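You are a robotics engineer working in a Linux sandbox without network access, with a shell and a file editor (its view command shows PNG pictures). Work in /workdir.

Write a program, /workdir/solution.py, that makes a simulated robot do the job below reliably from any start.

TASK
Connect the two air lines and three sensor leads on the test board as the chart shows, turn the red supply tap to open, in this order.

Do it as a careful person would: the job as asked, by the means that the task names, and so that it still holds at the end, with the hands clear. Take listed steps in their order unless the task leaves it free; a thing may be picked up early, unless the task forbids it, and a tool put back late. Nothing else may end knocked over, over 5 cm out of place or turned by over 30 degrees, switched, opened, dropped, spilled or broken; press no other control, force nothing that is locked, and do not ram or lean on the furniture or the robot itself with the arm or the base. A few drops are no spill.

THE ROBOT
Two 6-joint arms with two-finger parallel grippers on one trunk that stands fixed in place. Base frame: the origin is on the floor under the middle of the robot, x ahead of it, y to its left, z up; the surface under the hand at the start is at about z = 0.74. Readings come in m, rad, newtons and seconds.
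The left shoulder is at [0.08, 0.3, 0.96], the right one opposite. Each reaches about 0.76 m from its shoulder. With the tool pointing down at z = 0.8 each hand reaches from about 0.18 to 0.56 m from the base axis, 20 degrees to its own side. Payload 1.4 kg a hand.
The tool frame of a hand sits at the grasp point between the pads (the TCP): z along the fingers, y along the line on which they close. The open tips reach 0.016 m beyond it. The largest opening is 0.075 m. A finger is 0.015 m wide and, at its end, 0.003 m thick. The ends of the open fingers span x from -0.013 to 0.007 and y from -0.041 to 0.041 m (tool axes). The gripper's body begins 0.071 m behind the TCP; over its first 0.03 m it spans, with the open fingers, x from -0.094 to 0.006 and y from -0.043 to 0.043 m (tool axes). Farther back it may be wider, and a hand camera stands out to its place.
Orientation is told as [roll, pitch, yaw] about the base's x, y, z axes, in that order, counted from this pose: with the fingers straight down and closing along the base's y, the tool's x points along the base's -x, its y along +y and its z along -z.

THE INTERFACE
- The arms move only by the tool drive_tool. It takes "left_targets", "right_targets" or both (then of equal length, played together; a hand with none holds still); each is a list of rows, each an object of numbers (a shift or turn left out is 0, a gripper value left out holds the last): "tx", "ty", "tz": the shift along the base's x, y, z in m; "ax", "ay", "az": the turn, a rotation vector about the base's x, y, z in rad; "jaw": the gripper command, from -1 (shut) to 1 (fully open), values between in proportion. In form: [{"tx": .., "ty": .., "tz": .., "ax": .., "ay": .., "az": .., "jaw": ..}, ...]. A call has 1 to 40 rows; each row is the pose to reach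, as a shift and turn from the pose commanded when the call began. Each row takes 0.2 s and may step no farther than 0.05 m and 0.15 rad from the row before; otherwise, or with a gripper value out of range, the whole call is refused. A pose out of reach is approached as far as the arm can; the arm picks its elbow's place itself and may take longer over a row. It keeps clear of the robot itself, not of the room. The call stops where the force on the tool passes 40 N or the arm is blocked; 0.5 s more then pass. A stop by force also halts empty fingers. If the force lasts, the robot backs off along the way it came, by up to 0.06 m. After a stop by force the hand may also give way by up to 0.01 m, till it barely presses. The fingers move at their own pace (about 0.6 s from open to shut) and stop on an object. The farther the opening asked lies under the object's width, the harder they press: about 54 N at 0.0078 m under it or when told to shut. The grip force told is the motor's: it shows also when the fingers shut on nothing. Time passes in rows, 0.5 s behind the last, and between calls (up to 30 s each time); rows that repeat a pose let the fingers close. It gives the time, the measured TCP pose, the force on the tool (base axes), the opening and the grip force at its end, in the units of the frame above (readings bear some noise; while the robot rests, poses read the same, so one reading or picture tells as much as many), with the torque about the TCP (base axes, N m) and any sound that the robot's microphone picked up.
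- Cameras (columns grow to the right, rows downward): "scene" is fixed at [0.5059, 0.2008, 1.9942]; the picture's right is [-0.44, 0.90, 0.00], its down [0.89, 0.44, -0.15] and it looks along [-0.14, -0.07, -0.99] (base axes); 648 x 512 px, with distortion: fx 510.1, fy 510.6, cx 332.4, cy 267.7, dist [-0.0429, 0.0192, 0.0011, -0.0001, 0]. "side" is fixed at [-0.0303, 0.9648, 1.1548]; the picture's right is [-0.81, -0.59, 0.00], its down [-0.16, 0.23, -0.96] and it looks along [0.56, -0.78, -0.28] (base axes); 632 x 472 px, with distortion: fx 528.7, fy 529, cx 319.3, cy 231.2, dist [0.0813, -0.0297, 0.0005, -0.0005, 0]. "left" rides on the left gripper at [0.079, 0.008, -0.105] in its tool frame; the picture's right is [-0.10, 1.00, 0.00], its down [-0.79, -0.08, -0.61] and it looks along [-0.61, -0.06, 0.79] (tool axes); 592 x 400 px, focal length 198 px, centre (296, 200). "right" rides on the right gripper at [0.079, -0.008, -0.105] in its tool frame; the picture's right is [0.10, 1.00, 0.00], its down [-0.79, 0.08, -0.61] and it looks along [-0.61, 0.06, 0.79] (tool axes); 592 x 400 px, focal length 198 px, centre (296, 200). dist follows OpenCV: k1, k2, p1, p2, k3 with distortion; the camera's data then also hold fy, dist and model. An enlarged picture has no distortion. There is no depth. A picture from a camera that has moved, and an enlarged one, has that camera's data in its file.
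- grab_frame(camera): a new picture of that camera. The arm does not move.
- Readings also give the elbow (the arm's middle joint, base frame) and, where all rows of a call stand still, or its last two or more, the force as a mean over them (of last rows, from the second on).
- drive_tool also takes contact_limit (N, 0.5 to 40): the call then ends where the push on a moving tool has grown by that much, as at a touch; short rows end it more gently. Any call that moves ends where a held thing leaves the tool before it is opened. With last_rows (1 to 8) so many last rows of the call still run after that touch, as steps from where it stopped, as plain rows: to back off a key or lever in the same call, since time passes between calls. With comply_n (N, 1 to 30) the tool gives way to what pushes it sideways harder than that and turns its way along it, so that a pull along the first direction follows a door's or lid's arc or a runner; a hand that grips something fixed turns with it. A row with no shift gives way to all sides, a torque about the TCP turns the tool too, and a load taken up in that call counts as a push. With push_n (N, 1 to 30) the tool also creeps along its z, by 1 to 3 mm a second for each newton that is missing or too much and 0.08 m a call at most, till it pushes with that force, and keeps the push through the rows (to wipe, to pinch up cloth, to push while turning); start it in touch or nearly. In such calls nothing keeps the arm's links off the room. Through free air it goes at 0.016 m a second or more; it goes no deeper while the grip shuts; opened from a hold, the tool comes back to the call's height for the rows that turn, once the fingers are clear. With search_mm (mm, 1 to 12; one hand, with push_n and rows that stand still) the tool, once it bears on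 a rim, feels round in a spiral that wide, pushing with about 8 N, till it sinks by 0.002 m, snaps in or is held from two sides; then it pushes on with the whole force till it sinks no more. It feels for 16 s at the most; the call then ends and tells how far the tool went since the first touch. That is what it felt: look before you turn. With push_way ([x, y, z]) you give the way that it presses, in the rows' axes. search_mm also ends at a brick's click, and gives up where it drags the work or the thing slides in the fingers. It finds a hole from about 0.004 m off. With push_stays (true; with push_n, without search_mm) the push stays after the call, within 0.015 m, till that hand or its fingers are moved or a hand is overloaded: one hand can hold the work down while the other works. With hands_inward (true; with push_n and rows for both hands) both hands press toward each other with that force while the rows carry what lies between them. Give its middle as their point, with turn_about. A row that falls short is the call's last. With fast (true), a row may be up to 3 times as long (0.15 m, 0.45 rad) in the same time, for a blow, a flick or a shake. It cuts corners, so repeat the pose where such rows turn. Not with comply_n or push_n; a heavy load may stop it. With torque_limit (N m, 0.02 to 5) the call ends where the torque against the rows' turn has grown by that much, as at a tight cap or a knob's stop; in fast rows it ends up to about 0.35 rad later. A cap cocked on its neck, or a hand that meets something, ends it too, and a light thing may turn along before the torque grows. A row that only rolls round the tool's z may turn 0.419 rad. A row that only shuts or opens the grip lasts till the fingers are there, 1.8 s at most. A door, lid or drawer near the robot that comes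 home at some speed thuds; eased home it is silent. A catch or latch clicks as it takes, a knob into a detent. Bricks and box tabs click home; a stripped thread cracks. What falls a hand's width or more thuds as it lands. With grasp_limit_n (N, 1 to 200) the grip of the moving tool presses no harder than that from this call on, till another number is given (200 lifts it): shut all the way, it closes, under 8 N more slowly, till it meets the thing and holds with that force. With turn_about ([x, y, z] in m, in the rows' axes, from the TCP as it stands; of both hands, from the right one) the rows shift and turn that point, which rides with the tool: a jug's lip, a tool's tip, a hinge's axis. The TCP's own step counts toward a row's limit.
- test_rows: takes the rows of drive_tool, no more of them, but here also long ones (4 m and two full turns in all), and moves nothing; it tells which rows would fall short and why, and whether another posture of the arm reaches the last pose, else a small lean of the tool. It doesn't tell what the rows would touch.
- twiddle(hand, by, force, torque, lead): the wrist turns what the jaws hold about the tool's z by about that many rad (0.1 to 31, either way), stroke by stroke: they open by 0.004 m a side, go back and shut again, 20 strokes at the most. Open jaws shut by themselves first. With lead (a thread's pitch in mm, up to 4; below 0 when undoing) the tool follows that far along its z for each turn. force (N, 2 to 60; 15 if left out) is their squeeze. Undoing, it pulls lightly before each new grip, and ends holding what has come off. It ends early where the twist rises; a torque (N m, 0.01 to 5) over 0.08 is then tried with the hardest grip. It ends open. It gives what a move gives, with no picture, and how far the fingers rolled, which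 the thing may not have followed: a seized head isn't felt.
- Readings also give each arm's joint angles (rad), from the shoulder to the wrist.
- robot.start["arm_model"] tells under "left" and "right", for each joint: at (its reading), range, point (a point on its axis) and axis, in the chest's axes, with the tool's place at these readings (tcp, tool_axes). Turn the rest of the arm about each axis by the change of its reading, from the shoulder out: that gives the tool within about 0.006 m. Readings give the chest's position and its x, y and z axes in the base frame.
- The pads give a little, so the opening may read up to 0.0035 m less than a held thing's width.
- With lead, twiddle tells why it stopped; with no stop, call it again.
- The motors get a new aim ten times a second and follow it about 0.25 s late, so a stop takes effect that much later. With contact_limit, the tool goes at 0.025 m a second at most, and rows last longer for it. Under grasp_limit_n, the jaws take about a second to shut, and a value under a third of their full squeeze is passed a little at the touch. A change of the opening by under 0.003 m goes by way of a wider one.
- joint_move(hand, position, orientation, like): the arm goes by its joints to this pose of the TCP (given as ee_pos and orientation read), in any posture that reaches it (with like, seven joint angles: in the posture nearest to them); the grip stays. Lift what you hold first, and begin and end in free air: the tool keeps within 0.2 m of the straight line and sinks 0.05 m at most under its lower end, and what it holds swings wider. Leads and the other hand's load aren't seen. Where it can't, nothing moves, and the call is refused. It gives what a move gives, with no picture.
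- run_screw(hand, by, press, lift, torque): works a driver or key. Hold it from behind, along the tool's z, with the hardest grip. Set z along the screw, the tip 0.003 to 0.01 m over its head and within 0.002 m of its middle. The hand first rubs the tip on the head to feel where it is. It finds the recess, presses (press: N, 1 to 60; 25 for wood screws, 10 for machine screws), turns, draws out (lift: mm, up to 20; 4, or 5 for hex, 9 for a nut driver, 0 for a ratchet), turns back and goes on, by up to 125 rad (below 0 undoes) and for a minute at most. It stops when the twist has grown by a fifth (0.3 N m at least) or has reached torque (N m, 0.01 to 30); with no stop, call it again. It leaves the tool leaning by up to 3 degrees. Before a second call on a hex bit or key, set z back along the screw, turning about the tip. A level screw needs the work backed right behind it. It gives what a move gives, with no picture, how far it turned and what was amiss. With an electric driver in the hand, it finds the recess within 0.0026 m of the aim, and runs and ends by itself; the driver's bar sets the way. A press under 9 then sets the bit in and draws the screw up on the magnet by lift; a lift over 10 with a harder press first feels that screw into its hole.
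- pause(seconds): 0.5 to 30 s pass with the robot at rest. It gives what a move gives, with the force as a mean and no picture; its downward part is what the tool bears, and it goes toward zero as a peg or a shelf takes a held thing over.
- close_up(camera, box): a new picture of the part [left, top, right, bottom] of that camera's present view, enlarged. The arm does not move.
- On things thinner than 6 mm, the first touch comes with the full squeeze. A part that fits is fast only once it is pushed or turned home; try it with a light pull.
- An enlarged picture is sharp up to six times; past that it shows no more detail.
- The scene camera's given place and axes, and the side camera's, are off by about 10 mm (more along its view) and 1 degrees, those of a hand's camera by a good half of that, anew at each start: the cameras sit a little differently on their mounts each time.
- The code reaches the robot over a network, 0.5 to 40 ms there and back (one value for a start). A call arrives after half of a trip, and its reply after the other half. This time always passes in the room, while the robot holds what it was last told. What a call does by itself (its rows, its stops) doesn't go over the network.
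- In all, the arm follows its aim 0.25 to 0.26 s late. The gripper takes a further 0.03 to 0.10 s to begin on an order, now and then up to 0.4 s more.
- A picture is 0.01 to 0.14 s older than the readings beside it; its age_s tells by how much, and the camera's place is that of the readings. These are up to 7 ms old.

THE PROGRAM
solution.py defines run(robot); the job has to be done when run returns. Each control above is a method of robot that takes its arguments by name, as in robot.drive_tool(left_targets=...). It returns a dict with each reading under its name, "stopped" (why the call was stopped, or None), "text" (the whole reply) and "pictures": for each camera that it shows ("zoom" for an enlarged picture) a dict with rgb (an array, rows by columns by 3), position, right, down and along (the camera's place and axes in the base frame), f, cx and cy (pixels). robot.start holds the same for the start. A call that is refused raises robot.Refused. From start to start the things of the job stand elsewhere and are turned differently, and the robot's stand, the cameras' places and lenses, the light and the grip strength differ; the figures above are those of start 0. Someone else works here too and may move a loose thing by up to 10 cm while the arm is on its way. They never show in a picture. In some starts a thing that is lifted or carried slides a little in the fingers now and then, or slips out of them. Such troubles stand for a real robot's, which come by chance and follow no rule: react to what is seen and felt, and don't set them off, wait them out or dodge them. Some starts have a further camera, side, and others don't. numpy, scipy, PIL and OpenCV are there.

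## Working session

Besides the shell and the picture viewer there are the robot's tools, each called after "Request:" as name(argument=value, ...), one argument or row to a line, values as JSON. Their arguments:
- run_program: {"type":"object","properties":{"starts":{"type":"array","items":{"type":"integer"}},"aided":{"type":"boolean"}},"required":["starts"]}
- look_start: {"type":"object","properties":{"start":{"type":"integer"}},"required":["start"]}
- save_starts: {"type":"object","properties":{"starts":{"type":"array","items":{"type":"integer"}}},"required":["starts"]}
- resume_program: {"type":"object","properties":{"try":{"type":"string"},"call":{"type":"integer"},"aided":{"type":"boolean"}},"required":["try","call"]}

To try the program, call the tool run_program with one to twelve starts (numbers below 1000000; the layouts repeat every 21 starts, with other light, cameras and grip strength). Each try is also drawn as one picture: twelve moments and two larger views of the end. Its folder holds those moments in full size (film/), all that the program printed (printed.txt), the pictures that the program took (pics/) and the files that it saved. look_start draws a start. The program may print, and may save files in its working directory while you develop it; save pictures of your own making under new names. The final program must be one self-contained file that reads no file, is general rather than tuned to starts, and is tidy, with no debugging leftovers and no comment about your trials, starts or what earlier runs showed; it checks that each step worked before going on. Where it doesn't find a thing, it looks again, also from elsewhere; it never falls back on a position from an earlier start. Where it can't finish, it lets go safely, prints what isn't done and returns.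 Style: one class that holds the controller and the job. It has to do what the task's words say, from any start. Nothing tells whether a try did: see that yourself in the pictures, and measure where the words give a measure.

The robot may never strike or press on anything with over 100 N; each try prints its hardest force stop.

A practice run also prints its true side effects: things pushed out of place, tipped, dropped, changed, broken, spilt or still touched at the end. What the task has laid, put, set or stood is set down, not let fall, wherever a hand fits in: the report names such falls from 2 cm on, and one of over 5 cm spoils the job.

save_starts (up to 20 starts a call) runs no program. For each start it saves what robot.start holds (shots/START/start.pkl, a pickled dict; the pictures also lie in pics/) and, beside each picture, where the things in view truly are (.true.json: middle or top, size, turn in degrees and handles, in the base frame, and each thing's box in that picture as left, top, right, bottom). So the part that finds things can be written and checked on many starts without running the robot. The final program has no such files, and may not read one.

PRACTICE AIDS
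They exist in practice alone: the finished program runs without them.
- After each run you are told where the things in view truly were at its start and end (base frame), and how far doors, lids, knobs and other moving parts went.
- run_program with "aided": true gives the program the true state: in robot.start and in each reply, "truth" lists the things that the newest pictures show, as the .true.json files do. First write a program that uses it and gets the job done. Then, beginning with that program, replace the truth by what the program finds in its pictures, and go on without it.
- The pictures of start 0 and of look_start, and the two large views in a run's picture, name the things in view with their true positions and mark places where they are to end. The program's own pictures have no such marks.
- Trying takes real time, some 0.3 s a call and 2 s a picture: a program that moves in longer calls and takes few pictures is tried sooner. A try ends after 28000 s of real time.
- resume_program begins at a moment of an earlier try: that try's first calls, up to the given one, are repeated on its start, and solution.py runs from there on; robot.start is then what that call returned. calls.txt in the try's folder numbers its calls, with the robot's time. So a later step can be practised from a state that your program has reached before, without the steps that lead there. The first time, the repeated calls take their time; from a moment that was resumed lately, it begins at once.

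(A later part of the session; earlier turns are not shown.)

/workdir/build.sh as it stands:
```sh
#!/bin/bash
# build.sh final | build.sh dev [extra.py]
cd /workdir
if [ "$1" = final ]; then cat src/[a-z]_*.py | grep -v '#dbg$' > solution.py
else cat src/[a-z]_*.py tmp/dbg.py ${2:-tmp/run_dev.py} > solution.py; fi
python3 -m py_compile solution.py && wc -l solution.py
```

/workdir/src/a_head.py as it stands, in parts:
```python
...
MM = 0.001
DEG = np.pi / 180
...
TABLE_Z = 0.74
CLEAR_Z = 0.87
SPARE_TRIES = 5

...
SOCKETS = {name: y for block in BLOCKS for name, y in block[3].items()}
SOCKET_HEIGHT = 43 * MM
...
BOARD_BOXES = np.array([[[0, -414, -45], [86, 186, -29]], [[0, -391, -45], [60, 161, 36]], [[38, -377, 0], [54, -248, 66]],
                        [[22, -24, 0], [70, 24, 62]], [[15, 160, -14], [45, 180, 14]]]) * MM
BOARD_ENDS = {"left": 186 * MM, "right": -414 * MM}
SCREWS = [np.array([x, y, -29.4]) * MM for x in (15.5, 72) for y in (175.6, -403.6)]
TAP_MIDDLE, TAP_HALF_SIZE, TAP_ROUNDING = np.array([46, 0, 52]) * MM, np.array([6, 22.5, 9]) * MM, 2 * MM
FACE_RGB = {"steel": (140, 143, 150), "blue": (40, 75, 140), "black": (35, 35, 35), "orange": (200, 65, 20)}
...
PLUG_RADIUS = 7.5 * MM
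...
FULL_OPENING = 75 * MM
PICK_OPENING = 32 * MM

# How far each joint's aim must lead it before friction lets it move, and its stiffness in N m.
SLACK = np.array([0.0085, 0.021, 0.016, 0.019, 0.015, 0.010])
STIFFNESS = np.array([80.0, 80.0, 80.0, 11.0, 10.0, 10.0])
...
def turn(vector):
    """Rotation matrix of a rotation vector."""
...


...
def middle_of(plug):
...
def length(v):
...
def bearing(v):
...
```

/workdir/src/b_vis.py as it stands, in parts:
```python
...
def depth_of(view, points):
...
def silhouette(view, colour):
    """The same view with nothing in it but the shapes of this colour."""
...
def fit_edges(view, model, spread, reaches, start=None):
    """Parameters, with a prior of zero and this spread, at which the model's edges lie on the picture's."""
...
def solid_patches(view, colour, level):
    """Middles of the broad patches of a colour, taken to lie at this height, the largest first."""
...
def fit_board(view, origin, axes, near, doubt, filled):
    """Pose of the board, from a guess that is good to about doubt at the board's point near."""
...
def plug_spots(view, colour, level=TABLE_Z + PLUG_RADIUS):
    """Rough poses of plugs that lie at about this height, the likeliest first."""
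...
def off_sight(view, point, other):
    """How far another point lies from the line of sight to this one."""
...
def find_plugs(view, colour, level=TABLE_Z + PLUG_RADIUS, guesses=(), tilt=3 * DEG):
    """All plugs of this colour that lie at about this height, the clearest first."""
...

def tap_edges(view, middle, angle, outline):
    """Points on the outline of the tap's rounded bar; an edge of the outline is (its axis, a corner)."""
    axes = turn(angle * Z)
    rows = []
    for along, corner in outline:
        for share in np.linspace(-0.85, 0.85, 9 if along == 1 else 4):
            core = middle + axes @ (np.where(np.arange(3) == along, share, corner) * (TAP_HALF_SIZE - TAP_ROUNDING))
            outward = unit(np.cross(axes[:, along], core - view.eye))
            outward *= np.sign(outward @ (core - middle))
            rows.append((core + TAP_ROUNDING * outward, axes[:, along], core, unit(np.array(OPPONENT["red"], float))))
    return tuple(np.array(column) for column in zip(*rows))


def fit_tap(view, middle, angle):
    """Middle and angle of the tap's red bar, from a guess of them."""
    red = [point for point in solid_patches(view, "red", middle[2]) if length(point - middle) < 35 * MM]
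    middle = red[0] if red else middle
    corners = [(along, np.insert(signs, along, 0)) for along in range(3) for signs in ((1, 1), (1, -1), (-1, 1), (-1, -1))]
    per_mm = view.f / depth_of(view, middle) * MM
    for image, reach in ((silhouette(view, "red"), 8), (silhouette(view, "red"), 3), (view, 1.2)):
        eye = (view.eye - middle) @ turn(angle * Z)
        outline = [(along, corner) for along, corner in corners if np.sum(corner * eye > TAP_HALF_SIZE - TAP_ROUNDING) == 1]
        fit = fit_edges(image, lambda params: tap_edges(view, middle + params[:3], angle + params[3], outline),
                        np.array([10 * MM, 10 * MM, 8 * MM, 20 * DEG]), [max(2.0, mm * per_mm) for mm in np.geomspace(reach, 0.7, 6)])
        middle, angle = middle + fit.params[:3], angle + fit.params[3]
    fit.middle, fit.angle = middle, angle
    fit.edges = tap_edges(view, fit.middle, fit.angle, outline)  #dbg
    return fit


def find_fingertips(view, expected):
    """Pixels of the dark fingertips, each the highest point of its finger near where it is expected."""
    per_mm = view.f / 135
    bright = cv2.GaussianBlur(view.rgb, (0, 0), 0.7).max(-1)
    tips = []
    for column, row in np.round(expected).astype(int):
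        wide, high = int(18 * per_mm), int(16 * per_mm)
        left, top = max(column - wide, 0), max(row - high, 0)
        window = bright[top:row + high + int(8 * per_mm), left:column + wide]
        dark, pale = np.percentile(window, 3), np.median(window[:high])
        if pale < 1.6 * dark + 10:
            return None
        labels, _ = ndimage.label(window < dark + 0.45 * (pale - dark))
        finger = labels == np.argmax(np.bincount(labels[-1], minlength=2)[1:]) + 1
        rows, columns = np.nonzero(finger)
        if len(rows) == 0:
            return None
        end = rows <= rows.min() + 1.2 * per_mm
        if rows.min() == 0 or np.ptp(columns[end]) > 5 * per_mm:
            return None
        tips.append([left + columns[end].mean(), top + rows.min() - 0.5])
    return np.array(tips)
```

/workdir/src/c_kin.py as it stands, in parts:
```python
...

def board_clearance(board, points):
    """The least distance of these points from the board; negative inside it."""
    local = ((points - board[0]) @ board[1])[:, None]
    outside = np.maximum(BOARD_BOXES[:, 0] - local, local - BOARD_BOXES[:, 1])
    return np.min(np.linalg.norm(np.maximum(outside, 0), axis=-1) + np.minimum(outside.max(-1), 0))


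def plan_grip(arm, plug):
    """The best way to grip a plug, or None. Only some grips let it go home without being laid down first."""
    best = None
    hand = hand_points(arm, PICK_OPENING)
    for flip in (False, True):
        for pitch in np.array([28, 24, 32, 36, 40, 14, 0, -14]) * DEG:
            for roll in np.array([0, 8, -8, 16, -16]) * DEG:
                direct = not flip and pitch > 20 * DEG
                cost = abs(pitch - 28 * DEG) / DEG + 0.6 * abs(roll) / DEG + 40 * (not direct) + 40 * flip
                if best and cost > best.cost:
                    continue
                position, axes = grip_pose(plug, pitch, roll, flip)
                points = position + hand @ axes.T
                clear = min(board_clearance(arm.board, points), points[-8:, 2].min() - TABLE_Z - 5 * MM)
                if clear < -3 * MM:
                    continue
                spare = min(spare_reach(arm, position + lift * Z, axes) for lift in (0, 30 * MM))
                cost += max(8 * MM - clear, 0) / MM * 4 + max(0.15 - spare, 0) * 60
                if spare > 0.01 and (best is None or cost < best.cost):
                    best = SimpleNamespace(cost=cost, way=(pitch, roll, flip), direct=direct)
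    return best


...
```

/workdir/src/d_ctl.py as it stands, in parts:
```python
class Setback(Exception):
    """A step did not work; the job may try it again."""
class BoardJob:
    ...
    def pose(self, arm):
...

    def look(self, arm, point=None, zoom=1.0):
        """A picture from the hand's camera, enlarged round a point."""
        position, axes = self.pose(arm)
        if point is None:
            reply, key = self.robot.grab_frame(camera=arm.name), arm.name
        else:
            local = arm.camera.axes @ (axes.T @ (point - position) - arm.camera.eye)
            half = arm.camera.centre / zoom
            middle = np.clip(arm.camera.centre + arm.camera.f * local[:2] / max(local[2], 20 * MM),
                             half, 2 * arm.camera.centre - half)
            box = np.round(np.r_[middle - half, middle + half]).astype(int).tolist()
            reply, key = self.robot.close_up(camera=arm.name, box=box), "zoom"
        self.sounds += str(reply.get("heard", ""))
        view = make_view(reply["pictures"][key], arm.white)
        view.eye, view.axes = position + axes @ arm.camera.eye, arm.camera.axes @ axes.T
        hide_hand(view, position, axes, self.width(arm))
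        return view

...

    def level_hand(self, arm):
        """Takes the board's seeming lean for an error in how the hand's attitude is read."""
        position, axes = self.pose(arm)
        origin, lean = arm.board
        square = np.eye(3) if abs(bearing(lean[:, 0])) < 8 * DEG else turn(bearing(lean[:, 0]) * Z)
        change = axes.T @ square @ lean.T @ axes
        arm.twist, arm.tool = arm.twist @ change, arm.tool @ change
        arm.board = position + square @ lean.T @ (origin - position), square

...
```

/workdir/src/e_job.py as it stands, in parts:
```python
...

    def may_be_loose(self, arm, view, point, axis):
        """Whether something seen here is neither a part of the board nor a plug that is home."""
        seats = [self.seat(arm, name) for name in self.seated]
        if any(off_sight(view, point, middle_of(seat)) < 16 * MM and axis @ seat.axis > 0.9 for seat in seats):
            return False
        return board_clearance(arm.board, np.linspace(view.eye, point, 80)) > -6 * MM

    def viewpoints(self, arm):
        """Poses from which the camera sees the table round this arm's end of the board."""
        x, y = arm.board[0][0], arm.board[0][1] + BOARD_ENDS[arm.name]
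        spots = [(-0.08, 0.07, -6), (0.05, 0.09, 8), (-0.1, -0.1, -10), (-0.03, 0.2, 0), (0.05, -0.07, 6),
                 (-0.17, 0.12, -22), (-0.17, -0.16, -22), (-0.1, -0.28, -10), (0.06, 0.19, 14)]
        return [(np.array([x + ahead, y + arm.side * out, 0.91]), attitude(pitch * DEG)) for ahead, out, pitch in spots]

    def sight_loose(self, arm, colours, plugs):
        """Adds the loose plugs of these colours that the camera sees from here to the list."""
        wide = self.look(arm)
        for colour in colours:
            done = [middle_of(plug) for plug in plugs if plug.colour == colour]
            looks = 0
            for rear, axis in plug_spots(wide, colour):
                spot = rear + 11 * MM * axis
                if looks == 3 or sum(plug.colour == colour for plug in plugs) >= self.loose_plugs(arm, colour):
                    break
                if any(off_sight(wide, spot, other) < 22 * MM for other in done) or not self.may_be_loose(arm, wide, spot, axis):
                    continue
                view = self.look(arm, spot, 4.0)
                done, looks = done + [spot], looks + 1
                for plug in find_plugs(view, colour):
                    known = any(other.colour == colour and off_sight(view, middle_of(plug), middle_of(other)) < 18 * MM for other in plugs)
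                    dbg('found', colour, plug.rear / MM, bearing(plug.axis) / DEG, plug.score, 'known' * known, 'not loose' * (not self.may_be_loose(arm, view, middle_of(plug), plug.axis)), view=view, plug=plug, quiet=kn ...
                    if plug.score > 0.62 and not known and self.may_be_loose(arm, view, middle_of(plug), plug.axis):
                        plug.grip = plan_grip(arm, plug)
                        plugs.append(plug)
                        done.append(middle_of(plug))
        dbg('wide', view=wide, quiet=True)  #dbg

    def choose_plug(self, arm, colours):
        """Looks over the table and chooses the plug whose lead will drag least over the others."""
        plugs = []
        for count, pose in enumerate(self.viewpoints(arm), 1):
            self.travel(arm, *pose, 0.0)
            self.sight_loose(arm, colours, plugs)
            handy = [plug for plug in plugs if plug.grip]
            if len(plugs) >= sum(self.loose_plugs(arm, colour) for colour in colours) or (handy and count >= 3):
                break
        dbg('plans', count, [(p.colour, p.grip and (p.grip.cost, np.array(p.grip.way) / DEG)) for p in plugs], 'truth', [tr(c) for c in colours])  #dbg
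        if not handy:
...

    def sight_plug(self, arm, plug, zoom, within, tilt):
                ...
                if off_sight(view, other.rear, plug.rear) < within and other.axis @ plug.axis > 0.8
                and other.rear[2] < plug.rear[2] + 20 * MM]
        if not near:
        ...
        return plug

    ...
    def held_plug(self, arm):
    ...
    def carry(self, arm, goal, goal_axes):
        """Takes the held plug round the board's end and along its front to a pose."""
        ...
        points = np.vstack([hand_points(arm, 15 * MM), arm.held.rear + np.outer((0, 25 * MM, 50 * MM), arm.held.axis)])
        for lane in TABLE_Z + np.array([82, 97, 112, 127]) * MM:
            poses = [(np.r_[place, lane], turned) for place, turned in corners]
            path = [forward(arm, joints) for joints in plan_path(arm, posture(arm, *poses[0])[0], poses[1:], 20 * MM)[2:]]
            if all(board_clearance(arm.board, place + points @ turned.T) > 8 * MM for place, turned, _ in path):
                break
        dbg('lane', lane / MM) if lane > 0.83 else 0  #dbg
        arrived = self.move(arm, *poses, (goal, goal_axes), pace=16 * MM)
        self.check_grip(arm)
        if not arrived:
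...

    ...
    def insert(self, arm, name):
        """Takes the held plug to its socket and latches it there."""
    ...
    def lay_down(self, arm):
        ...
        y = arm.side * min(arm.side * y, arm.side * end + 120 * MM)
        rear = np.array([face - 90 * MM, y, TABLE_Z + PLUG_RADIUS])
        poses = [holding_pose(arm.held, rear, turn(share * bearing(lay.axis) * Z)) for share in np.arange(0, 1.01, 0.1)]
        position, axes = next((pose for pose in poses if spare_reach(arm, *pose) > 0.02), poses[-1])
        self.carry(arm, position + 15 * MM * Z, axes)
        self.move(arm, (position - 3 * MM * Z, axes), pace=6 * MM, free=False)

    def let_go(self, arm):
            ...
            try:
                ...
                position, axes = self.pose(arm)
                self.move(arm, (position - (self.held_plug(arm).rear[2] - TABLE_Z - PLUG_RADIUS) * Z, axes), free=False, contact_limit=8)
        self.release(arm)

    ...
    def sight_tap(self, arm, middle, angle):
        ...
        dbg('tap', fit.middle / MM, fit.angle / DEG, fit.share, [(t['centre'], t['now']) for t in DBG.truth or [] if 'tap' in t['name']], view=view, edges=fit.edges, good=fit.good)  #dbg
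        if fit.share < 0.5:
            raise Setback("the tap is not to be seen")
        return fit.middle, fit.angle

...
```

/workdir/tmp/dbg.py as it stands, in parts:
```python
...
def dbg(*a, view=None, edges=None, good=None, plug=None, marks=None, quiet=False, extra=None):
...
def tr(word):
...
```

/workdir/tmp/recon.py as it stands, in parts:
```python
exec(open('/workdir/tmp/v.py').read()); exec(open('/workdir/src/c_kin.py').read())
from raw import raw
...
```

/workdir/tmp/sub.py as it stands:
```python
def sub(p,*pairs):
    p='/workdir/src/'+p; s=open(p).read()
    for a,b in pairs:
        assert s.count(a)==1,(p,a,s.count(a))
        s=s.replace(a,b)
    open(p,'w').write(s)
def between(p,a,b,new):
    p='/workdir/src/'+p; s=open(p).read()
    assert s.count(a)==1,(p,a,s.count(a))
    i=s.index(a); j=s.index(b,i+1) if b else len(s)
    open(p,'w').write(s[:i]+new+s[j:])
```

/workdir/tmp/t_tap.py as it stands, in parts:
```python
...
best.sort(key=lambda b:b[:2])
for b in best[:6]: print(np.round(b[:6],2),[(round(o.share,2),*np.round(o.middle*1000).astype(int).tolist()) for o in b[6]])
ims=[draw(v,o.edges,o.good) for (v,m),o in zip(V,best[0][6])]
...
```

```bash
cd /workdir && cat > tmp/e.py <<'E'
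exec(open('tmp/sub.py').read())
sub('b_vis.py',('def tap_edges(view, middle, angle, outline):','def tap_edges(view, middle, axes, outline):'),
('''(its axis, a corner)."""
    axes = turn(angle * Z)
''','''(its axis, a corner)."""
'''))
between('b_vis.py','def fit_tap(','def find_fingertips','''def fit_tap(view, middle, angle):
    """Middle and angle of the tap's red bar, from a guess of them."""
    red = [point for point in solid_patches(view, "red", middle[2]) if length(point - middle) < 35 * MM]
    middle, axes = red[0] if red else middle, turn(angle * Z)
    corners = [(along, np.insert(signs, along, 0)) for along in range(3) for signs in ((1, 1), (1, -1), (-1, 1), (-1, -1))]
    spread = np.array([10 * MM, 10 * MM, 8 * MM, 2 * DEG, 2 * DEG, 20 * DEG])
    per_mm = view.f / depth_of(view, middle) * MM
    for image, reach in ((silhouette(view, "red"), 8), (silhouette(view, "red"), 3), (view, 1.2)):
        eye = (view.eye - middle) @ axes
        outline = [(along, corner) for along, corner in corners if np.sum(corner * eye > TAP_HALF_SIZE - TAP_ROUNDING) == 1]
        fit = fit_edges(image, lambda params: tap_edges(view, middle + params[:3], turn(params[3:]) @ axes, outline),
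                        spread, [max(2.0, mm * per_mm) for mm in np.geomspace(reach, 0.7, 6)])
        middle, axes = middle + fit.params[:3], turn(fit.params[3:]) @ axes
    fit.middle, fit.angle = middle, bearing(axes[:, 0])
    fit.edges = tap_edges(view, middle, axes, outline); fit.axes = axes  #dbg
    return fit


''')
E
python3 tmp/e.py; sed -i 's/\[(round(o.share,2),\*np.round(o.middle\*1000).astype(int).tolist()) for o in b\[6\]\]/[(round(float(o.share),2),*np.round(o.middle*1000).astype(int).tolist(),*np.round(turn_vector(o.axes)\/DEG).astype(int).tolist()) for o in b[6]]/' tmp/t_tap.py; time python3 tmp/t_tap.py
```

```text
[-0.84  0.19  6.5  23.   10.    3.  ] [(0.94, 502, 157, 832, 1, -1, 0), (0.76, 496, 155, 829, 1, -2, -1), (0.94, 501, 214, 828, 0, -1, 0), (0.71, 498, 159, 828, 0, 0, -1)]
[-0.77  0.18  6.   23.   10.    2.  ] [(0.94, 503, 157, 831, 1, -1, 0), (0.47, 496, 162, 832, 0, -1, 0), (1.0, 502, 214, 827, 0, -1, 0), (0.68, 498, 163, 833, -1, 0, 0)]
[-0.77  0.2   6.   22.    9.    2.  ] [(0.85, 497, 157, 838, 0, 1, 0), (0.82, 496, 161, 834, 1, -3, -1), (0.85, 496, 214, 834, 0, 1, 0), (0.56, 498, 167, 834, 0, 0, -1)]
[-0.76  0.18  6.   22.   10.    3.  ] [(0.88, 496, 157, 838, 0, -2, 0), (0.56, 496, 159, 832, 1, -1, -1), (0.91, 496, 214, 834, 0, -1, 0), (0.68, 498, 167, 834, 0, 0, -1)]
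[-0.75  0.19  6.   23.    9.    2.  ] [(0.74, 503, 157, 832, 0, 0, 0), (0.85, 496, 159, 833, 2, -3, -1), (0.74, 502, 214, 828, 0, 0, 0), (0.68, 498, 166, 835, -1, 0, -1)]
[-0.75  0.2   6.   23.   10.    3.  ] [(0.97, 502, 157, 832, 0, 1, -1), (0.65, 496, 162, 836, 0, -2, -1), (0.68, 501, 214, 829, 0, 1, 0), (0.71, 498, 166, 834, -1, 0, -1)]
real	0m22.536s
user	0m22.728s
sys	0m0.056s
```

```bash
cd /workdir && cat > tmp/e.py <<'E'
exec(open('tmp/sub.py').read())
sub('a_head.py',('np.array([6, 22.5, 9]) * MM','np.array([6, 22, 9]) * MM'),('SPARE_TRIES = 5','SPARE_TRIES = 8'),
('BOARD_ENDS = {','SEAT_BOX = np.array([[-55, -8, -8], [0, 8, 8]]) * MM\nBOARD_ENDS = {'),
('PICK_OPENING = 32 * MM\n','PICK_OPENING = 32 * MM\n# A plug that trails on its lead rolls easily, so leads are drawn slowly: this far in each row.\nLEAD_PACE = 5 * MM\n'))
sub('c_kin.py',('''def board_clearance(board, points):
    """The least distance of these points from the board; negative inside it."""
    local = ((points - board[0]) @ board[1])[:, None]
    outside = np.maximum(BOARD_BOXES[:, 0] - local, local - BOARD_BOXES[:, 1])
''','''def board_clearance(board, points, filled=()):
    """The least distance of these points from the board and the plugs in these sockets; negative inside them."""
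    boxes = np.array(list(BOARD_BOXES) + [SEAT_BOX + SOCKETS[name] * Y for name in filled])
    local = ((points - board[0]) @ board[1])[:, None]
    outside = np.maximum(boxes[:, 0] - local, local - boxes[:, 1])
'''),('def plan_grip(arm, plug):','def plan_grip(arm, plug, filled):'),
('clear = min(board_clearance(arm.board, points), points[-8:, 2].min() - TABLE_Z - 5 * MM)','clear = min(board_clearance(arm.board, points, filled), points[-8:, 2].min() - table_level(arm) - 5 * MM)'),
('def plan_grip(','''def table_level(arm):
    """The table's height as this arm reads it when it works at the board."""
    return arm.board[0][2] + arm.board[1][2, 1] * SOCKETS["OPEN" if arm.side > 0 else "CAP"] - SOCKET_HEIGHT


def plan_grip('''))
sub('d_ctl.py',('''    def look(self, arm, point=None, zoom=1.0):
        """A picture from the hand's camera, enlarged round a point."""
        position, axes = self.pose(arm)
''','''    def look(self, arm, point=None, zoom=1.0, shift=0.0):
        """A picture from the hand's camera, enlarged round a point; shift corrects where the hand is read to be."""
        position, axes = self.pose(arm)
        position = position + shift
'''),
('''    def level_hand(''','''    def reading_shift(self, arm):
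        """What makes the hand's reading here agree with its reading at the sockets, or None if the board does not show."""
        origin, axes = arm.board
        position, hand = self.pose(arm)
        eye = (position + hand @ arm.camera.eye - origin) @ axes
        if eye[0] > -60 * MM:
            return None
        near = Y * np.clip(eye[1], -0.3, 0.07)
        view = self.look(arm, origin + axes @ near, 2.2)
        fit = fit_board(view, origin, axes, near, 30 * MM, self.seated)
        dbg('shift', fit.count, fit.share, -fit.params[:3] / MM, view=view, edges=fit.edges, good=fit.good)  #dbg
        return -fit.params[:3] if fit.count >= 35 and fit.share > 0.5 else None

    def level_hand('''))
between('e_job.py','    def may_be_loose(','    def viewpoints','''    def is_seat(self, arm, view, point, axis):
        """Whether something seen here is one of the plugs that are home."""
        return any(off_sight(view, point, middle_of(seat)) < 16 * MM and axis @ seat.axis > 0.9
                   for seat in (self.seat(arm, name) for name in self.seated))

    def may_be_loose(self, arm, view, point, axis):
        """Whether something seen here is neither a part of the board nor a plug that is home."""
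        return not self.is_seat(arm, view, point, axis) and board_clearance(arm.board, np.linspace(view.eye, point, 80)) > -6 * MM

''')
sub('e_job.py',('def sight_loose(self, arm, colours, plugs):','def sight_loose(self, arm, colours, plugs, shift):'),
('''        wide = self.look(arm)
''','''        wide, level = self.look(arm, shift=shift), table_level(arm) + PLUG_RADIUS
'''),('plug_spots(wide, colour):','plug_spots(wide, colour, level):'),('self.look(arm, spot, 4.0)','self.look(arm, spot, 4.0, shift)'),
('for plug in find_plugs(view, colour):','for plug in find_plugs(view, colour, level):'),('plan_grip(arm, plug)','plan_grip(arm, plug, self.seated)'),
('''        plugs = []
        for count''','''        plugs, shift = [], np.zeros(3)
        for count'''),
('''            self.sight_loose(arm, colours, plugs)
''','''            measured = self.reading_shift(arm)
            shift = shift if measured is None else measured
            self.sight_loose(arm, colours, plugs, shift)
'''),
('''                and other.rear[2] < plug.rear[2] + 20 * MM]''','''                and not self.is_seat(arm, view, middle_of(other), other.axis)]'''),
('''        for lane in TABLE_Z + np.array([82, 97, 112, 127]) * MM:''','''        for lane in goal[2] + np.array([0, 8, 16, 24, 36, 50, 65, 80]) * MM:'''),
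('''points @ turned.T) > 8 * MM for''','''points @ turned.T, self.seated) > 8 * MM for'''),
("dbg('lane', lane / MM) if lane > 0.83 else 0","dbg('lane', (lane - goal[2]) / MM)"),
('(goal, goal_axes), pace=16 * MM)\n','''(goal, goal_axes), pace=LEAD_PACE)
        dbg('carried', tr(arm.held.colour))  #dbg
'''),
('rear = np.array([face - 90 * MM, y, TABLE_Z + PLUG_RADIUS])','rear = np.array([face - 90 * MM, y, table_level(arm) + PLUG_RADIUS])'),
('self.carry(arm, position + 15 * MM * Z, axes)','self.carry(arm, position + 35 * MM * Z, axes)'),
('self.held_plug(arm).rear[2] - TABLE_Z - PLUG_RADIUS','self.held_plug(arm).rear[2] - table_level(arm) - PLUG_RADIUS'),
('if fit.share < 0.5:\n            raise Setback("the tap','if fit.share < 0.4:\n            raise Setback("the tap'),
)
E
python3 tmp/e.py; ./build.sh dev; grep -n 'TABLE_Z' src/*.py | cut -c1-140
```

```text
1391 solution.py
src/a_head.py:19:TABLE_Z = 0.74
src/b_vis.py:222:    level = TABLE_Z + SOCKET_HEIGHT
src/b_vis.py:367:def plug_spots(view, colour, level=TABLE_Z + PLUG_RADIUS):
src/b_vis.py:404:def find_plugs(view, colour, level=TABLE_Z + PLUG_RADIUS, guesses=(), tilt=3 * DEG):
```

Request:
run_program(
  starts=[1,4,17,0,2],
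  aided=true,
)

```text
start 1: the program ran to its end; ended at 703 s after 494 calls; force stops 0; side effects: none; picture: runs/016_start1/film.png
truly, at the start (base frame, m): blue air line middle [0.431, 0.422, 0.745]; blue air plug middle [0.549, 0.446, 0.747], turned -92.0 degrees; blue air plug middle [0.556, 0.395, 0.747], turned -92.0 degrees; red air line middle [0.38, 0.481, 0.746]; red air plug middle [0.49, 0.544, 0.747], turned -69.0 degrees; red air plug middle [0.493, 0.509, 0.747], turned -63.0 degrees; yellow sensor lead middle [0.342, -0.362, 0.743]; yellow sensor plug middle [0.446, -0.299, 0.747], turned -71.0 degrees; yellow sensor plug middle [0.462, -0.346, 0.747], turned -71.0 degrees; green sensor lead middle [0.501, -0.439, 0.743]; green sensor plug middle [0.594, -0.361, 0.747], turned -62.0 degrees; green sensor plug middle [0.618, -0.405, 0.747], turned -62.0 degrees; grey sensor lead middle [0.294, -0.512, 0.743]; grey sensor plug middle [0.414, -0.491, 0.747], turned -92.0 degrees; grey sensor plug middle [0.412, -0.541, 0.747], turned -92.0 degrees; red supply tap middle [0.494, 0.165, 0.834], turned to 0.0 degrees (shut 0.0, open 90.0)
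truly, at the end (base frame, m): blue air line middle [0.316, 0.221, 0.765]; blue air plug middle [0.436, 0.249, 0.782], turned -90.0 degrees; blue air plug middle [0.436, 0.191, 0.782], turned -90.0 degrees; red air line middle [0.334, 0.221, 0.772]; red air plug middle [0.436, 0.139, 0.782], turned -91.0 degrees; red air plug middle [0.436, 0.301, 0.782], turned -88.0 degrees; yellow sensor lead middle [0.351, -0.034, 0.765]; yellow sensor plug middle [0.433, -0.146, 0.781], turned -90.0 degrees; yellow sensor plug middle [0.433, 0.076, 0.782], turned -90.0 degrees; green sensor lead middle [0.328, -0.043, 0.766]; green sensor plug middle [0.433, -0.09, 0.782], turned -90.0 degrees; green sensor plug middle [0.433, 0.025, 0.782], turned -89.0 degrees; grey sensor lead middle [0.343, -0.112, 0.763]; grey sensor plug middle [0.433, -0.202, 0.782], turned -90.0 degrees; grey sensor plug middle [0.433, -0.026, 0.782], turned -90.0 degrees; red supply tap middle [0.494, 0.165, 0.834], turned to 90.0 degrees (shut 0.0, open 90.0)
truly, parts that move: red supply tap turns from 0 (shut) to 90 (open) degrees: 0 at the start, 0 to 90 on the way, 90 at the end
solution.py:212: RuntimeWarning: invalid value encountered in log
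  red, green, blue = np.moveaxis(np.log(smooth + 8), -1, 0)

start 4: the program ran to its end; ended at 879 s after 663 calls; force stops 0; side effects: none; picture: runs/016_start4/film.png
truly, at the start (base frame, m): blue air line middle [0.276, 0.385, 0.744]; blue air plug middle [0.399, 0.404, 0.747], turned -93.0 degrees; blue air plug middle [0.396, 0.355, 0.747], turned -93.0 degrees; red air line middle [0.407, 0.531, 0.744]; red air plug middle [0.522, 0.577, 0.747], turned -80.0 degrees; red air plug middle [0.531, 0.527, 0.747], turned -80.0 degrees; yellow sensor lead middle [0.304, -0.284, 0.743]; yellow sensor plug middle [0.408, -0.221, 0.747], turned -70.0 degrees; yellow sensor plug middle [0.425, -0.268, 0.747], turned -70.0 degrees; green sensor lead middle [0.403, -0.313, 0.744]; green sensor plug middle [0.525, -0.307, 0.747], turned -99.0 degrees; green sensor plug middle [0.516, -0.357, 0.747], turned -100.0 degrees; grey sensor lead middle [0.544, -0.376, 0.743]; grey sensor plug middle [0.65, -0.339, 0.747], turned -130.0 degrees; grey sensor plug middle [0.618, -0.377, 0.747], turned -130.0 degrees; red supply tap middle [0.494, 0.215, 0.834], turned to 0.0 degrees (shut 0.0, open 90.0)
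truly, at the end (base frame, m): blue air line middle [0.317, 0.27, 0.764]; blue air plug middle [0.436, 0.299, 0.782], turned -90.0 degrees; blue air plug middle [0.436, 0.241, 0.782], turned -90.0 degrees; red air line middle [0.321, 0.27, 0.762]; red air plug middle [0.436, 0.351, 0.782], turned -90.0 degrees; red air plug middle [0.436, 0.189, 0.782], turned -90.0 degrees; yellow sensor lead middle [0.334, 0.053, 0.754]; yellow sensor plug middle [0.419, -0.061, 0.747], turned -128.0 degrees; yellow sensor plug middle [0.433, 0.126, 0.782], turned -90.0 degrees; green sensor lead middle [0.317, 0.017, 0.763]; green sensor plug middle [0.433, 0.075, 0.782], turned -90.0 degrees; green sensor plug middle [0.43, -0.041, 0.782], turned -88.0 degrees; grey sensor lead middle [0.361, -0.071, 0.775]; grey sensor plug middle [0.433, 0.024, 0.782], turned -90.0 degrees; grey sensor plug middle [0.433, -0.151, 0.782], turned -92.0 degrees; red supply tap middle [0.494, 0.215, 0.834], turned to 90.0 degrees (shut 0.0, open 90.0)
truly, parts that move: red supply tap turns from 0 (shut) to 90 (open) degrees: 0 at the start, 0 to 90 on the way, 90 at the end
solution.py:212: RuntimeWarning: invalid value encountered in log
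  red, green, blue = np.moveaxis(np.log(smooth + 8), -1, 0)

start 17: the program ran to its end; ended at 560 s after 383 calls; force stops 0; side effects: none; picture: runs/016_start17/film.png
truly, at the start (base frame, m): blue air line middle [0.248, 0.302, 0.743]; blue air plug middle [0.37, 0.32, 0.747], turned -93.0 degrees; blue air plug middle [0.368, 0.27, 0.747], turned -93.0 degrees; red air line middle [0.262, 0.532, 0.743]; red air plug middle [0.383, 0.553, 0.747], turned -92.0 degrees; red air plug middle [0.382, 0.504, 0.747], turned -92.0 degrees; yellow sensor lead middle [0.282, -0.314, 0.745]; yellow sensor plug middle [0.376, -0.239, 0.747], turned -62.0 degrees; yellow sensor plug middle [0.397, -0.275, 0.747], turned -65.0 degrees; green sensor lead middle [0.303, -0.369, 0.743]; green sensor plug middle [0.421, -0.401, 0.747], turned -116.0 degrees; green sensor plug middle [0.397, -0.445, 0.747], turned -115.0 degrees; grey sensor lead middle [0.421, -0.508, 0.743]; grey sensor plug middle [0.542, -0.511, 0.747], turned -104.0 degrees; grey sensor plug middle [0.531, -0.56, 0.747], turned -104.0 degrees; red supply tap middle [0.494, 0.165, 0.834], turned to 0.0 degrees (shut 0.0, open 90.0)
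truly, at the end (base frame, m): blue air line middle [0.317, 0.219, 0.762]; blue air plug middle [0.436, 0.249, 0.782], turned -90.0 degrees; blue air plug middle [0.436, 0.191, 0.782], turned -90.0 degrees; red air line middle [0.32, 0.219, 0.766]; red air plug middle [0.436, 0.301, 0.782], turned -90.0 degrees; red air plug middle [0.436, 0.139, 0.782], turned -90.0 degrees; yellow sensor lead middle [0.351, -0.035, 0.764]; yellow sensor plug middle [0.433, -0.146, 0.782], turned -90.0 degrees; yellow sensor plug middle [0.433, 0.076, 0.782], turned -90.0 degrees; green sensor lead middle [0.33, -0.034, 0.764]; green sensor plug middle [0.433, -0.09, 0.782], turned -90.0 degrees; green sensor plug middle [0.433, 0.025, 0.782], turned -90.0 degrees; grey sensor lead middle [0.341, -0.112, 0.767]; grey sensor plug middle [0.433, -0.202, 0.782], turned -90.0 degrees; grey sensor plug middle [0.433, -0.026, 0.782], turned -90.0 degrees; red supply tap middle [0.494, 0.165, 0.834], turned to 90.0 degrees (shut 0.0, open 90.0)
truly, parts that move: red supply tap turns from 0 (shut) to 90 (open) degrees: 0 at the start, 0 to 90 on the way, 90 at the end
solution.py:212: RuntimeWarning: invalid value encountered in log
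  red, green, blue = np.moveaxis(np.log(smooth + 8), -1, 0)

start 0: the program ran to its end; ended at 776 s after 554 calls; force stops 0; side effects: none; picture: runs/016_start0/film.png
truly, at the start (base frame, m): blue air line middle [0.287, 0.486, 0.744]; blue air plug middle [0.411, 0.485, 0.747], turned -102.0 degrees; blue air plug middle [0.4, 0.436, 0.747], turned -102.0 degrees; red air line middle [0.515, 0.476, 0.744]; red air plug middle [0.614, 0.511, 0.747], turned -60.0 degrees; red air plug middle [0.639, 0.468, 0.747], turned -60.0 degrees; yellow sensor lead middle [0.495, -0.273, 0.743]; yellow sensor plug middle [0.592, -0.201, 0.747], turned -66.0 degrees; yellow sensor plug middle [0.613, -0.246, 0.747], turned -66.0 degrees; green sensor lead middle [0.533, -0.421, 0.743]; green sensor plug middle [0.621, -0.338, 0.747], turned -58.0 degrees; green sensor plug middle [0.647, -0.38, 0.747], turned -58.0 degrees; grey sensor lead middle [0.423, -0.444, 0.744]; grey sensor plug middle [0.542, -0.422, 0.748], turned -93.0 degrees; grey sensor plug middle [0.541, -0.476, 0.748], turned -91.0 degrees; red supply tap middle [0.494, 0.215, 0.834], turned to 0.0 degrees (shut 0.0, open 90.0)
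truly, at the end (base frame, m): blue air line middle [0.317, 0.267, 0.762]; blue air plug middle [0.436, 0.299, 0.782], turned -90.0 degrees; blue air plug middle [0.436, 0.241, 0.782], turned -90.0 degrees; red air line middle [0.336, 0.267, 0.798]; red air plug middle [0.436, 0.189, 0.782], turned -90.0 degrees; red air plug middle [0.436, 0.351, 0.781], turned 84.0 degrees; yellow sensor lead middle [0.349, 0.015, 0.765]; yellow sensor plug middle [0.433, -0.096, 0.782], turned -90.0 degrees; yellow sensor plug middle [0.433, 0.126, 0.782], turned -89.0 degrees; green sensor lead middle [0.329, 0.006, 0.769]; green sensor plug middle [0.433, -0.04, 0.782], turned -90.0 degrees; green sensor plug middle [0.433, 0.074, 0.782], turned -87.0 degrees; grey sensor lead middle [0.341, -0.062, 0.766]; grey sensor plug middle [0.433, -0.152, 0.782], turned -90.0 degrees; grey sensor plug middle [0.433, 0.024, 0.783], turned -90.0 degrees; red supply tap middle [0.494, 0.215, 0.834], turned to 90.0 degrees (shut 0.0, open 90.0)
truly, parts that move: red supply tap turns from 0 (shut) to 90 (open) degrees: 0 at the start, 0 to 90 on the way, 90 at the end
solution.py:212: RuntimeWarning: invalid value encountered in log
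  red, green, blue = np.moveaxis(np.log(smooth + 8), -1, 0)

start 2: the program ran to its end; ended at 755 s after 535 calls; force stops 0; side effects: none; picture: runs/016_start2/film.png
truly, at the start (base frame, m): blue air line middle [0.419, 0.386, 0.744]; blue air plug middle [0.525, 0.45, 0.747], turned -71.0 degrees; blue air plug middle [0.542, 0.403, 0.747], turned -71.0 degrees; red air line middle [0.331, 0.501, 0.744]; red air plug middle [0.426, 0.581, 0.747], turned -62.0 degrees; red air plug middle [0.449, 0.536, 0.747], turned -62.0 degrees; yellow sensor lead middle [0.403, -0.359, 0.743]; yellow sensor plug middle [0.503, -0.289, 0.747], turned -67.0 degrees; yellow sensor plug middle [0.523, -0.335, 0.747], turned -67.0 degrees; green sensor lead middle [0.479, -0.44, 0.743]; green sensor plug middle [0.575, -0.403, 0.747], turned -56.0 degrees; green sensor plug middle [0.603, -0.445, 0.747], turned -56.0 degrees; grey sensor lead middle [0.314, -0.491, 0.743]; grey sensor plug middle [0.432, -0.464, 0.747], turned -89.0 degrees; grey sensor plug middle [0.433, -0.513, 0.747], turned -89.0 degrees; red supply tap middle [0.494, 0.165, 0.834], turned to 0.0 degrees (shut 0.0, open 90.0)
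truly, at the end (base frame, m): blue air line middle [0.317, 0.22, 0.764]; blue air plug middle [0.436, 0.249, 0.782], turned -90.0 degrees; blue air plug middle [0.436, 0.191, 0.782], turned -90.0 degrees; red air line middle [0.321, 0.219, 0.762]; red air plug middle [0.436, 0.301, 0.782], turned -90.0 degrees; red air plug middle [0.436, 0.139, 0.782], turned -90.0 degrees; yellow sensor lead middle [0.351, -0.034, 0.763]; yellow sensor plug middle [0.433, -0.146, 0.781], turned -90.0 degrees; yellow sensor plug middle [0.433, 0.076, 0.782], turned -90.0 degrees; green sensor lead middle [0.331, -0.027, 0.765]; green sensor plug middle [0.433, 0.025, 0.782], turned 91.0 degrees; green sensor plug middle [0.433, -0.09, 0.782], turned 90.0 degrees; grey sensor lead middle [0.342, -0.112, 0.762]; grey sensor plug middle [0.433, -0.202, 0.781], turned -89.0 degrees; grey sensor plug middle [0.433, -0.026, 0.782], turned -90.0 degrees; red supply tap middle [0.494, 0.165, 0.834], turned to 90.0 degrees (shut 0.0, open 90.0)
truly, parts that move: red supply tap turns from 0 (shut) to 90 (open) degrees: 0 at the start, 0 to 90 on the way, 90 at the end
solution.py:212: RuntimeWarning: invalid value encountered in log
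  red, green, blue = np.moveaxis(np.log(smooth + 8), -1, 0)
```

```bash
cd /workdir && cat > tmp/sum.sh <<'E'
#!/bin/bash
for d in "$@"; do echo "== $d"; grep -v '^~' $d/log.txt | grep '=====\|SETBACK\|SEATED\|CRASH\|TAP\|gave\|left the tool\|force\|lane [1-9]' | cut -c1-150 | sed 's/^c\([0-9]*\) t[0-9]*/\1/' | tr '\n' ';' ; echo; echo -n "presses per plug: "; grep -v '^~' $d/log.txt | awk '/=====/{printf "%s ", n; n=0} / pressed 12/{n++} END{print n}'; done
E
chmod +x tmp/sum.sh; tmp/sum.sh runs/016_start{0,1,2,4,17}; grep -v '^~' runs/016_start17/log.txt | tail -16 | cut -c1-170
```

```text
== runs/016_start0
21 ===== blue A [385 438 736] -12.4;54 ===== blue OPEN [373 373 737] 39.8;84 ===== red B [600 509 747] 29.5;93 lane 8;119 ===== red SHUT [407 357 737] 27.2;129 SETBACK the fingers do not get round the red plug;136 ===== red SHUT [403 365 746] 27;199 TEXT (stopped in row 4 (left hand): the held thing left the tool);201 SETBACK the fingers do not hold the red plug;217 ===== red SHUT [411 351 781] 1.36;248 SEATED (A B OPEN SHUT);268 ===== yellow JAW [589 -210 739] 24.8;301 ===== yellow X1 [461 -274 740] -25.9;308 lane 8;345 ===== green CAP [620 -353 741] 31;352 lane 16;375 ===== green X2 [521 -322 715] -35.3;384 lane 8;424 ===== grey END [301 -10 719] 99.6;426 SETBACK the grey plug is not where it was;438 ===== grey END [301 -9 720] 99.9;440 SETBACK the grey plug is not where it was;451 ===== grey END [301 -35 749] 99.8;462 lane 16;488 ===== grey X3 [449 -328 742] -27.8;495 lane 8;539 SEATED (A B CAP END JAW OPEN SHUT X1 X2 X3);553 TAP True;
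presses per plug:  1 1 1 0 3 1 1 1 1 1 0 0 1 1
== runs/016_start1
21 ===== blue A [524 395 728] -1.73;88 ===== blue OPEN [445 411 728] 33.7;117 ===== red B [338 415 729] 59.3;124 lane 8;148 ===== red SHUT [421 125 797] 0.316;150 SETBACK the red plug is not where it was;164 ===== red SHUT [338 246 741] 56.3;174 SETBACK the fingers do not get round the red plug;181 ===== red SHUT [421 128 797] 0.696;183 SETBACK the red plug is not where it was;190 ===== red SHUT [330 243 755] 68.7;233 SEATED (A B OPEN SHUT);252 ===== yellow JAW [443 -305 713] 21.5;254 SETBACK the yellow plug is not where it was;266 ===== yellow JAW [432 -305 736] 18.9;293 ===== yellow X1 [452 -346 736] -23.7;300 lane 8;327 ===== grey END [397 -497 737] -2.96;358 ===== grey X3 [388 -476 735] -65.2;365 lane 16;397 ===== green CAP [586 -375 734] 27.5;406 lane 16;431 ===== green X2 [536 -283 722] -24.6;442 lane 8;479 SEATED (A B CAP END JAW OPEN SHUT X1 X2 X3);493 TAP True;
presses per plug:  3 1 1 0 0 0 1 0 1 1 1 1 1 1
== runs/016_start2
20 ===== blue A [530 394 743] 18.7;63 ===== blue OPEN [361 344 743] 45.1;90 ===== red B [436 527 744] 28.1;97 lane 8;131 ===== red SHUT [319 325 743] 56.7;173 SEATED (A B OPEN SHUT);192 ===== yellow JAW [494 -299 737] 22.8;246 ===== yellow X1 [503 -340 737] -20.6;253 lane 8;318 ===== grey END [417 -470 741] 0.224;353 ===== grey X3 [385 -429 721] -57.5;360 lane 8;392 ===== green CAP [510 -302 739] -67;399 lane 8;416 SETBACK the green plug sits badly in the fingers;416 lane 24;426 ===== green CAP [364 -303 740] -3.55;433 lane 8;438 SETBACK the green plug sits badly in the fingers;438 lane 24;448 ===== green CAP [387 -318 742] -57.4;455 lane 16;475 ===== green X2 [405 -270 739] -65.5;482 lane 16;520 SEATED (A B CAP END JAW OPEN SHUT X1 X2 X3);534 TAP True;
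presses per plug:  2 1 1 1 3 3 1 1 0 0 1 1
== runs/016_start4
19 ===== blue A [379 353 744] -2.98;49 ===== blue OPEN [381 382 745] 35.9;100 ===== red B [519 524 750] 9.9;109 lane 8;155 ===== red SHUT [330 372 746] 50.2;191 SEATED (A B OPEN SHUT);212 ===== yellow JAW [396 -233 734] 18.8;255 ===== yellow X1 [419 -273 733] -9.03;262 lane 8;296 ===== green CAP [387 -83 748] -73;306 SETBACK the fingers do not get round the green plug;318 ===== green CAP [394 -94 739] -72.5;328 SETBACK the fingers do not get round the green plug;338 ===== green CAP [393 -91 739] -70.6;348 SETBACK the fingers do not get round the green plug;365 ===== green CAP [391 -101 736] -68.5;374 lane 16;409 ===== green X2 [417 9 743] -32.8;479 ===== grey END [632 -383 715] -39.3;510 ===== grey X3 [458 -323 726] -111;521 lane 16;566 ===== yellow JAW [415 -52 742] -41.5;576 SETBACK the fingers do not get round the yellow plug;583 ===== yellow JAW [417 -51 739] -42.5;593 SETBACK the fingers do not get round the yellow plug;600 ===== yellow JAW [415 -52 741] -42.8;610 SETBACK the fingers do not get round the yellow plug;617 ===== yellow JAW [417 -50 739] -42.1;627 SETBACK the fingers do not get round the yellow plug;634 ===== yellow JAW [416 -51 741] -42.2;644 SETBACK the fingers do not get round the yellow plug;648 SEATED (A B CAP END OPEN SHUT X1 X2 X3);662 TAP True;
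presses per plug:  1 3 2 1 1 1 0 0 0 1 2 1 1 0 0 0 0 0
== runs/016_start17
16 ===== blue A [351 267 753] -4.33;46 ===== blue OPEN [364 302 757] 37.4;75 ===== red B [358 519 747] -3.03;82 lane 16;103 ===== red SHUT [318 324 759] 54.6;150 SEATED (A B OPEN SHUT);167 ===== yellow JAW [362 -246 738] 28;194 ===== yellow X1 [308 -26 741] 86.1;225 ===== green CAP [407 -394 740] -26.3;232 lane 8;253 ===== green X2 [371 -369 740] -65.2;260 lane 8;287 ===== grey END [527 -509 747] -14.4;321 ===== grey X3 [409 -471 743] -59;328 lane 8;368 SEATED (A B CAP END JAW OPEN SHUT X1 X2 X3);382 TAP True;
presses per plug:  1 1 1 1 1 1 1 1 1 1
c360 t523<181> home X3 [0.96 0.26 -0.72] 0.929 0.75
c363 t527<183> home X2 [1.45 -0.03 -0.74] 1 0.909
c366 t530<185> home X1 [1.6 -0.3 -1.7] 1 0.841
c368 t536 SEATED (A B CAP END JAW OPEN SHUT X1 X2 X3)
c369 t539   short [-9.4 -3.2 17.9 -10.7 -28.9 2.7] miss [2.5 0.1 3.3]
c370 t539<186> board 109 0.677 [2.5 -7.2 1.5] [0.02 0.50 -0.94]
c371 t539<187> tap [496 158 838] -0.312 0.882 (((0.494 0.165 0.834) 0))
c371 t539 tap on board [43.6 0.0 55.6] 0.632
c373 t544<188> tap [496 161 836] -1.84 0.882 (((0.494 0.165 0.834) 0))
c375 t546<189> tap [495 159 834] -1.49 0.882 (((0.494 0.165 0.834) 0))
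c376 t547 tap width 12.4 [496 168 851]
c377 t552 turned [-0.1 -0.2 91.2] [-0.06 -0.29 -0.32] [-6.9 1.9 1.4]
c381 t557<190> board 120 0.719 [0.9 1.6 -0.8] [-0.39 0.63 -0.94]
c382 t557<191> tap [499 159 836] 89.1 0.588 (((0.494 0.165 0.834) 90))
c382 t557 tap on board [45.8 -0.2 54.6] 90.1
c382 t557 TAP True
```

```bash
cd /workdir && grep -v '^~' runs/016_start4/log.txt | awk -F'[c ]' '$2>=205 && $2<=410' | grep -v ' tip \|short\| board \| shift\|spares' | cut -c1-190
```

```text
c206 t248<99> found yellow [396 -233 734] 18.8 1  
c206 t248<100> found yellow [412 -281 733] 18.8 1  
c207 t248<101> found green [504 -364 730] -10.5 1  
c211 t252<104> found green [517 -315 723] -10 1  
c212 t252<105> found grey [626 -382 712] -42 0.922  
c212 t252<106> found grey [660 -340 715] -41.1 0.869  
c212 t252 plans 2 ((yellow (0 [28.0 0.0 0.0])) (yellow (0 [28.0 0.0 0.0])) (green (0 [28.0 0.0 0.0])) (green (0 [28.0 0.0 0.0])) (grey (3.76 [28.0 0.0 0.0])) (grey (8.8 [32.0 8.0 0.0]))) tru
c212 t252 ===== yellow JAW [396 -233 734] 18.8
c214 t257<108> sight [394 -227 739] 20 -0.793 1
c218 t261 grip miss [0.17 0.73 0.28] -0.377 0.924 [0.20 0.20 1.40]
c219 t263 lane 0
c221 t274 carried ((397 -101 794 0) (431 -272 748 0))
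c224 t276<112> held [7.9 -0.0 9.2] 27.9 was [8.0 -0.0 9.3] 27.3 0.46 0.812 13.5
c235 t282<118> held [7.9 -0.0 9.2] 28 was [7.9 -0.0 9.2] 27.9 0.457 0.812 13.5
c242 t286 pressed 12 [5.3 0.4 -0.3] [-11.0 -1.6 -3.9] ((428 -96 783 -1) (433 -271 748 -9))
c243 t288 TEXT (stopped in row 4 (right hand): the arm was blocked)
c243 t288 snap 20 ((433 -96 782 -1) (433 -271 748 -9))
c247 t293<124> home JAW [-0.15 0.21 0.82] 0.953 0.795
c255 t300<127> found yellow [419 -273 733] -9.03 0.975  
c255 t300 plans 2 ((yellow (0 [28.0 0.0 0.0]))) truth (((433 -96 782 -1) (433 -271 748 -9)))
c255 t300 ===== yellow X1 [419 -273 733] -9.03
c257 t304<129> sight [418 -269 740] -7.66 -1.41 1
c261 t308 grip miss [-1.8 -0.0 -0.9] -0.742 0.911 [-0.8 -0.3 2.0]
c262 t310 lane 8
c265 t332 carried ((433 -96 782 0) (392 125 791 0))
c268 t334<133> held [5.2 0.1 7.7] 30.2 was [7.0 -0.0 9.3] 26.8 0.265 0.824 13.6
c277 t341 pressed 12 [4.7 0.5 -0.4] [-14.8 -7.3 -2.3] ((433 -96 782 -1) (428 126 782 0))
c278 t343 TEXT (stopped in row 4 (right hand): the arm was blocked)
c278 t343 snap 20 ((433 -96 782 -1) (434 126 782 0))
c282 t348<140> home X1 [-1.24 -0.22 0.67] 0.926 0.795
c287 t354<142> found green [387 -83 748] -73 0.941  
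c287 t354<143> found green [437 40 749] -70.2 0.911  
c291 t357<145> found grey [641 -326 741] -39.8 0.945  
c291 t357<146> found grey [630 -372 716] -39.2 0.59  
c296 t360 plans 3 ((green (50.5 [32.0 -8.0 0.0])) (green None) (grey (4.8 [28.0 8.0 0.0]))) truth (((438 10 747 -68) (391 -109 748 -72)) ((650 -339 748 -39) (620 -378 748 -39)))
c296 t360 ===== green CAP [387 -83 748] -73
c298 t366<150> sight [380 -88 760] -69.2 -0.0438 0.603
c302 t371 grip miss [-10.2 -1.7 17.2] 1.67 0.932 [-2.0 2.6 7.9]
c304 t373 grip miss [-9.2 -1.7 16.1] 2.01 0.888 [-1.3 2.9 8.8]
c306 t375 grip miss [-9.2 -1.9 16.7] 1.99 0.903 [-1.4 2.4 8.7]
c306 t375 SETBACK the fingers do not get round the green plug
c313 t384<156> found green [394 -94 739] -72.5 0.947  
c313 t384<157> found green [445 27 741] -70.7 0.916  
c318 t388<159> found grey [644 -335 736] -40.4 0.944  
c318 t388<160> found grey [630 -380 715] -39.7 0.816  
c318 t388 plans 2 ((green (43.7 [24.0 -8.0 0.0])) (green None) (grey (4.8 [28.0 8.0 0.0])) (grey (4 [32.0 0.0 0.0]))) truth (((438 10 747 -68) (390 -108 748 -71)) ((650 -339 748 -39) (620 -3
c318 t388 ===== green CAP [394 -94 739] -72.5
c320 t394<162> sight [386 -106 745] -70.1 0.0469 1
c324 t398 grip miss [-8.0 6.8 21.1] 0.576 0.979 [-4.6 1.5 14.8]
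c326 t400 grip miss [-7.8 6.5 19.8] 0.415 0.987 [-6.0 1.4 14.9]
c328 t402 grip miss [-8.0 6.4 19.8] 0.434 0.989 [-4.1 3.2 14.7]
c328 t402 SETBACK the fingers do not get round the green plug
c335 t412<168> found green [393 -91 739] -70.6 0.943  
c335 t412<169> found green [444 27 742] -70.8 0.915  
c338 t415<171> found grey [632 -381 713] -39.2 0.856  
c338 t415<172> found grey [666 -338 714] -40.6 0.852  
c338 t415 plans 2 ((green (43.3 [24.0 0.0 0.0])) (green None) (grey (4 [32.0 0.0 0.0])) (grey (9.6 [28.0 16.0 0.0]))) truth (((438 10 747 -68) (390 -106 748 -69)) ((650 -339 748 -39) (620 -3
c338 t415 ===== green CAP [393 -91 739] -70.6
c340 t420<174> sight [387 -104 743] -68.6 0.976 1
c344 t424 grip miss [-5.8 9.5 19.8] 0.653 0.875 [-1.2 2.1 12.2]
c346 t427 grip miss [-6.9 10.0 18.3] 1.2 0.834 [-3.8 1.7 11.2]
c348 t429 grip miss [-7.5 10.4 17.2] 1.42 0.885 [-2.5 3.1 9.9]
c348 t429 SETBACK the fingers do not get round the green plug
c355 t438<180> found green [443 26 741] -68.4 0.919  
c361 t442<183> found grey [622 -378 725] -39.6 0.992  
c361 t442<184> found grey [657 -338 723] -38.6 0.988  
c365 t445<188> found green [391 -101 736] -68.5 0.847  
c365 t445 plans 3 ((green None) (grey (0 [28.0 0.0 0.0])) (grey (8.19 [36.0 0.0 0.0])) (green (46 [32.0 -8.0 0.0]))) truth (((437 9 747 -66) (389 -103 748 -67)) ((650 -339 748 -39) (620 -378
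c365 t445 ===== green CAP [391 -101 736] -68.5
c367 t450<190> sight [383 -95 747] -66.2 0.476 0.887
c370 t454 SOUND heard pop
c371 t454 grip miss [11.4 3.4 1.1] 2.68 0.886 [-1.4 -1.2 5.7]
c373 t456 grip miss [-1.1 2.1 0.8] 3.49 0.879 [-2.2 -0.7 5.4]
c374 t458 lane 16
c377 t477 carried ((427 3 747 -32) (402 -38 793 0))
c380 t479<195> held [6.3 0.1 10.9] 30.5 was [6.4 -0.0 10.9] 31.5 0.341 0.625 13.4
c391 t487 pressed 12 [7.8 0.3 -1.0] [-15.1 -4.3 0.1] ((427 2 748 -31) (429 -40 782 0))
c392 t488 snap 20 ((427 2 748 -31) (434 -40 782 0))
c396 t494<203> home CAP [0.38 -0.06 0.33] 0.977 0.818
c401 t499<205> found green [420 -29 783] -0.33 0.841  not loose
c402 t499<206> found green [420 -29 782] -1.33 0.835  not loose
c405 t502<208> found green [418 -32 782] -0.606 0.8  not loose
c409 t505<211> found green [417 9 743] -32.8 1  
c409 t505 plans 3 ((green (16.8 [40.0 8.0 0.0]))) truth (((427 2 748 -31) (433 -40 782 0)))
c409 t505 ===== green X2 [417 9 743] -32.8
```

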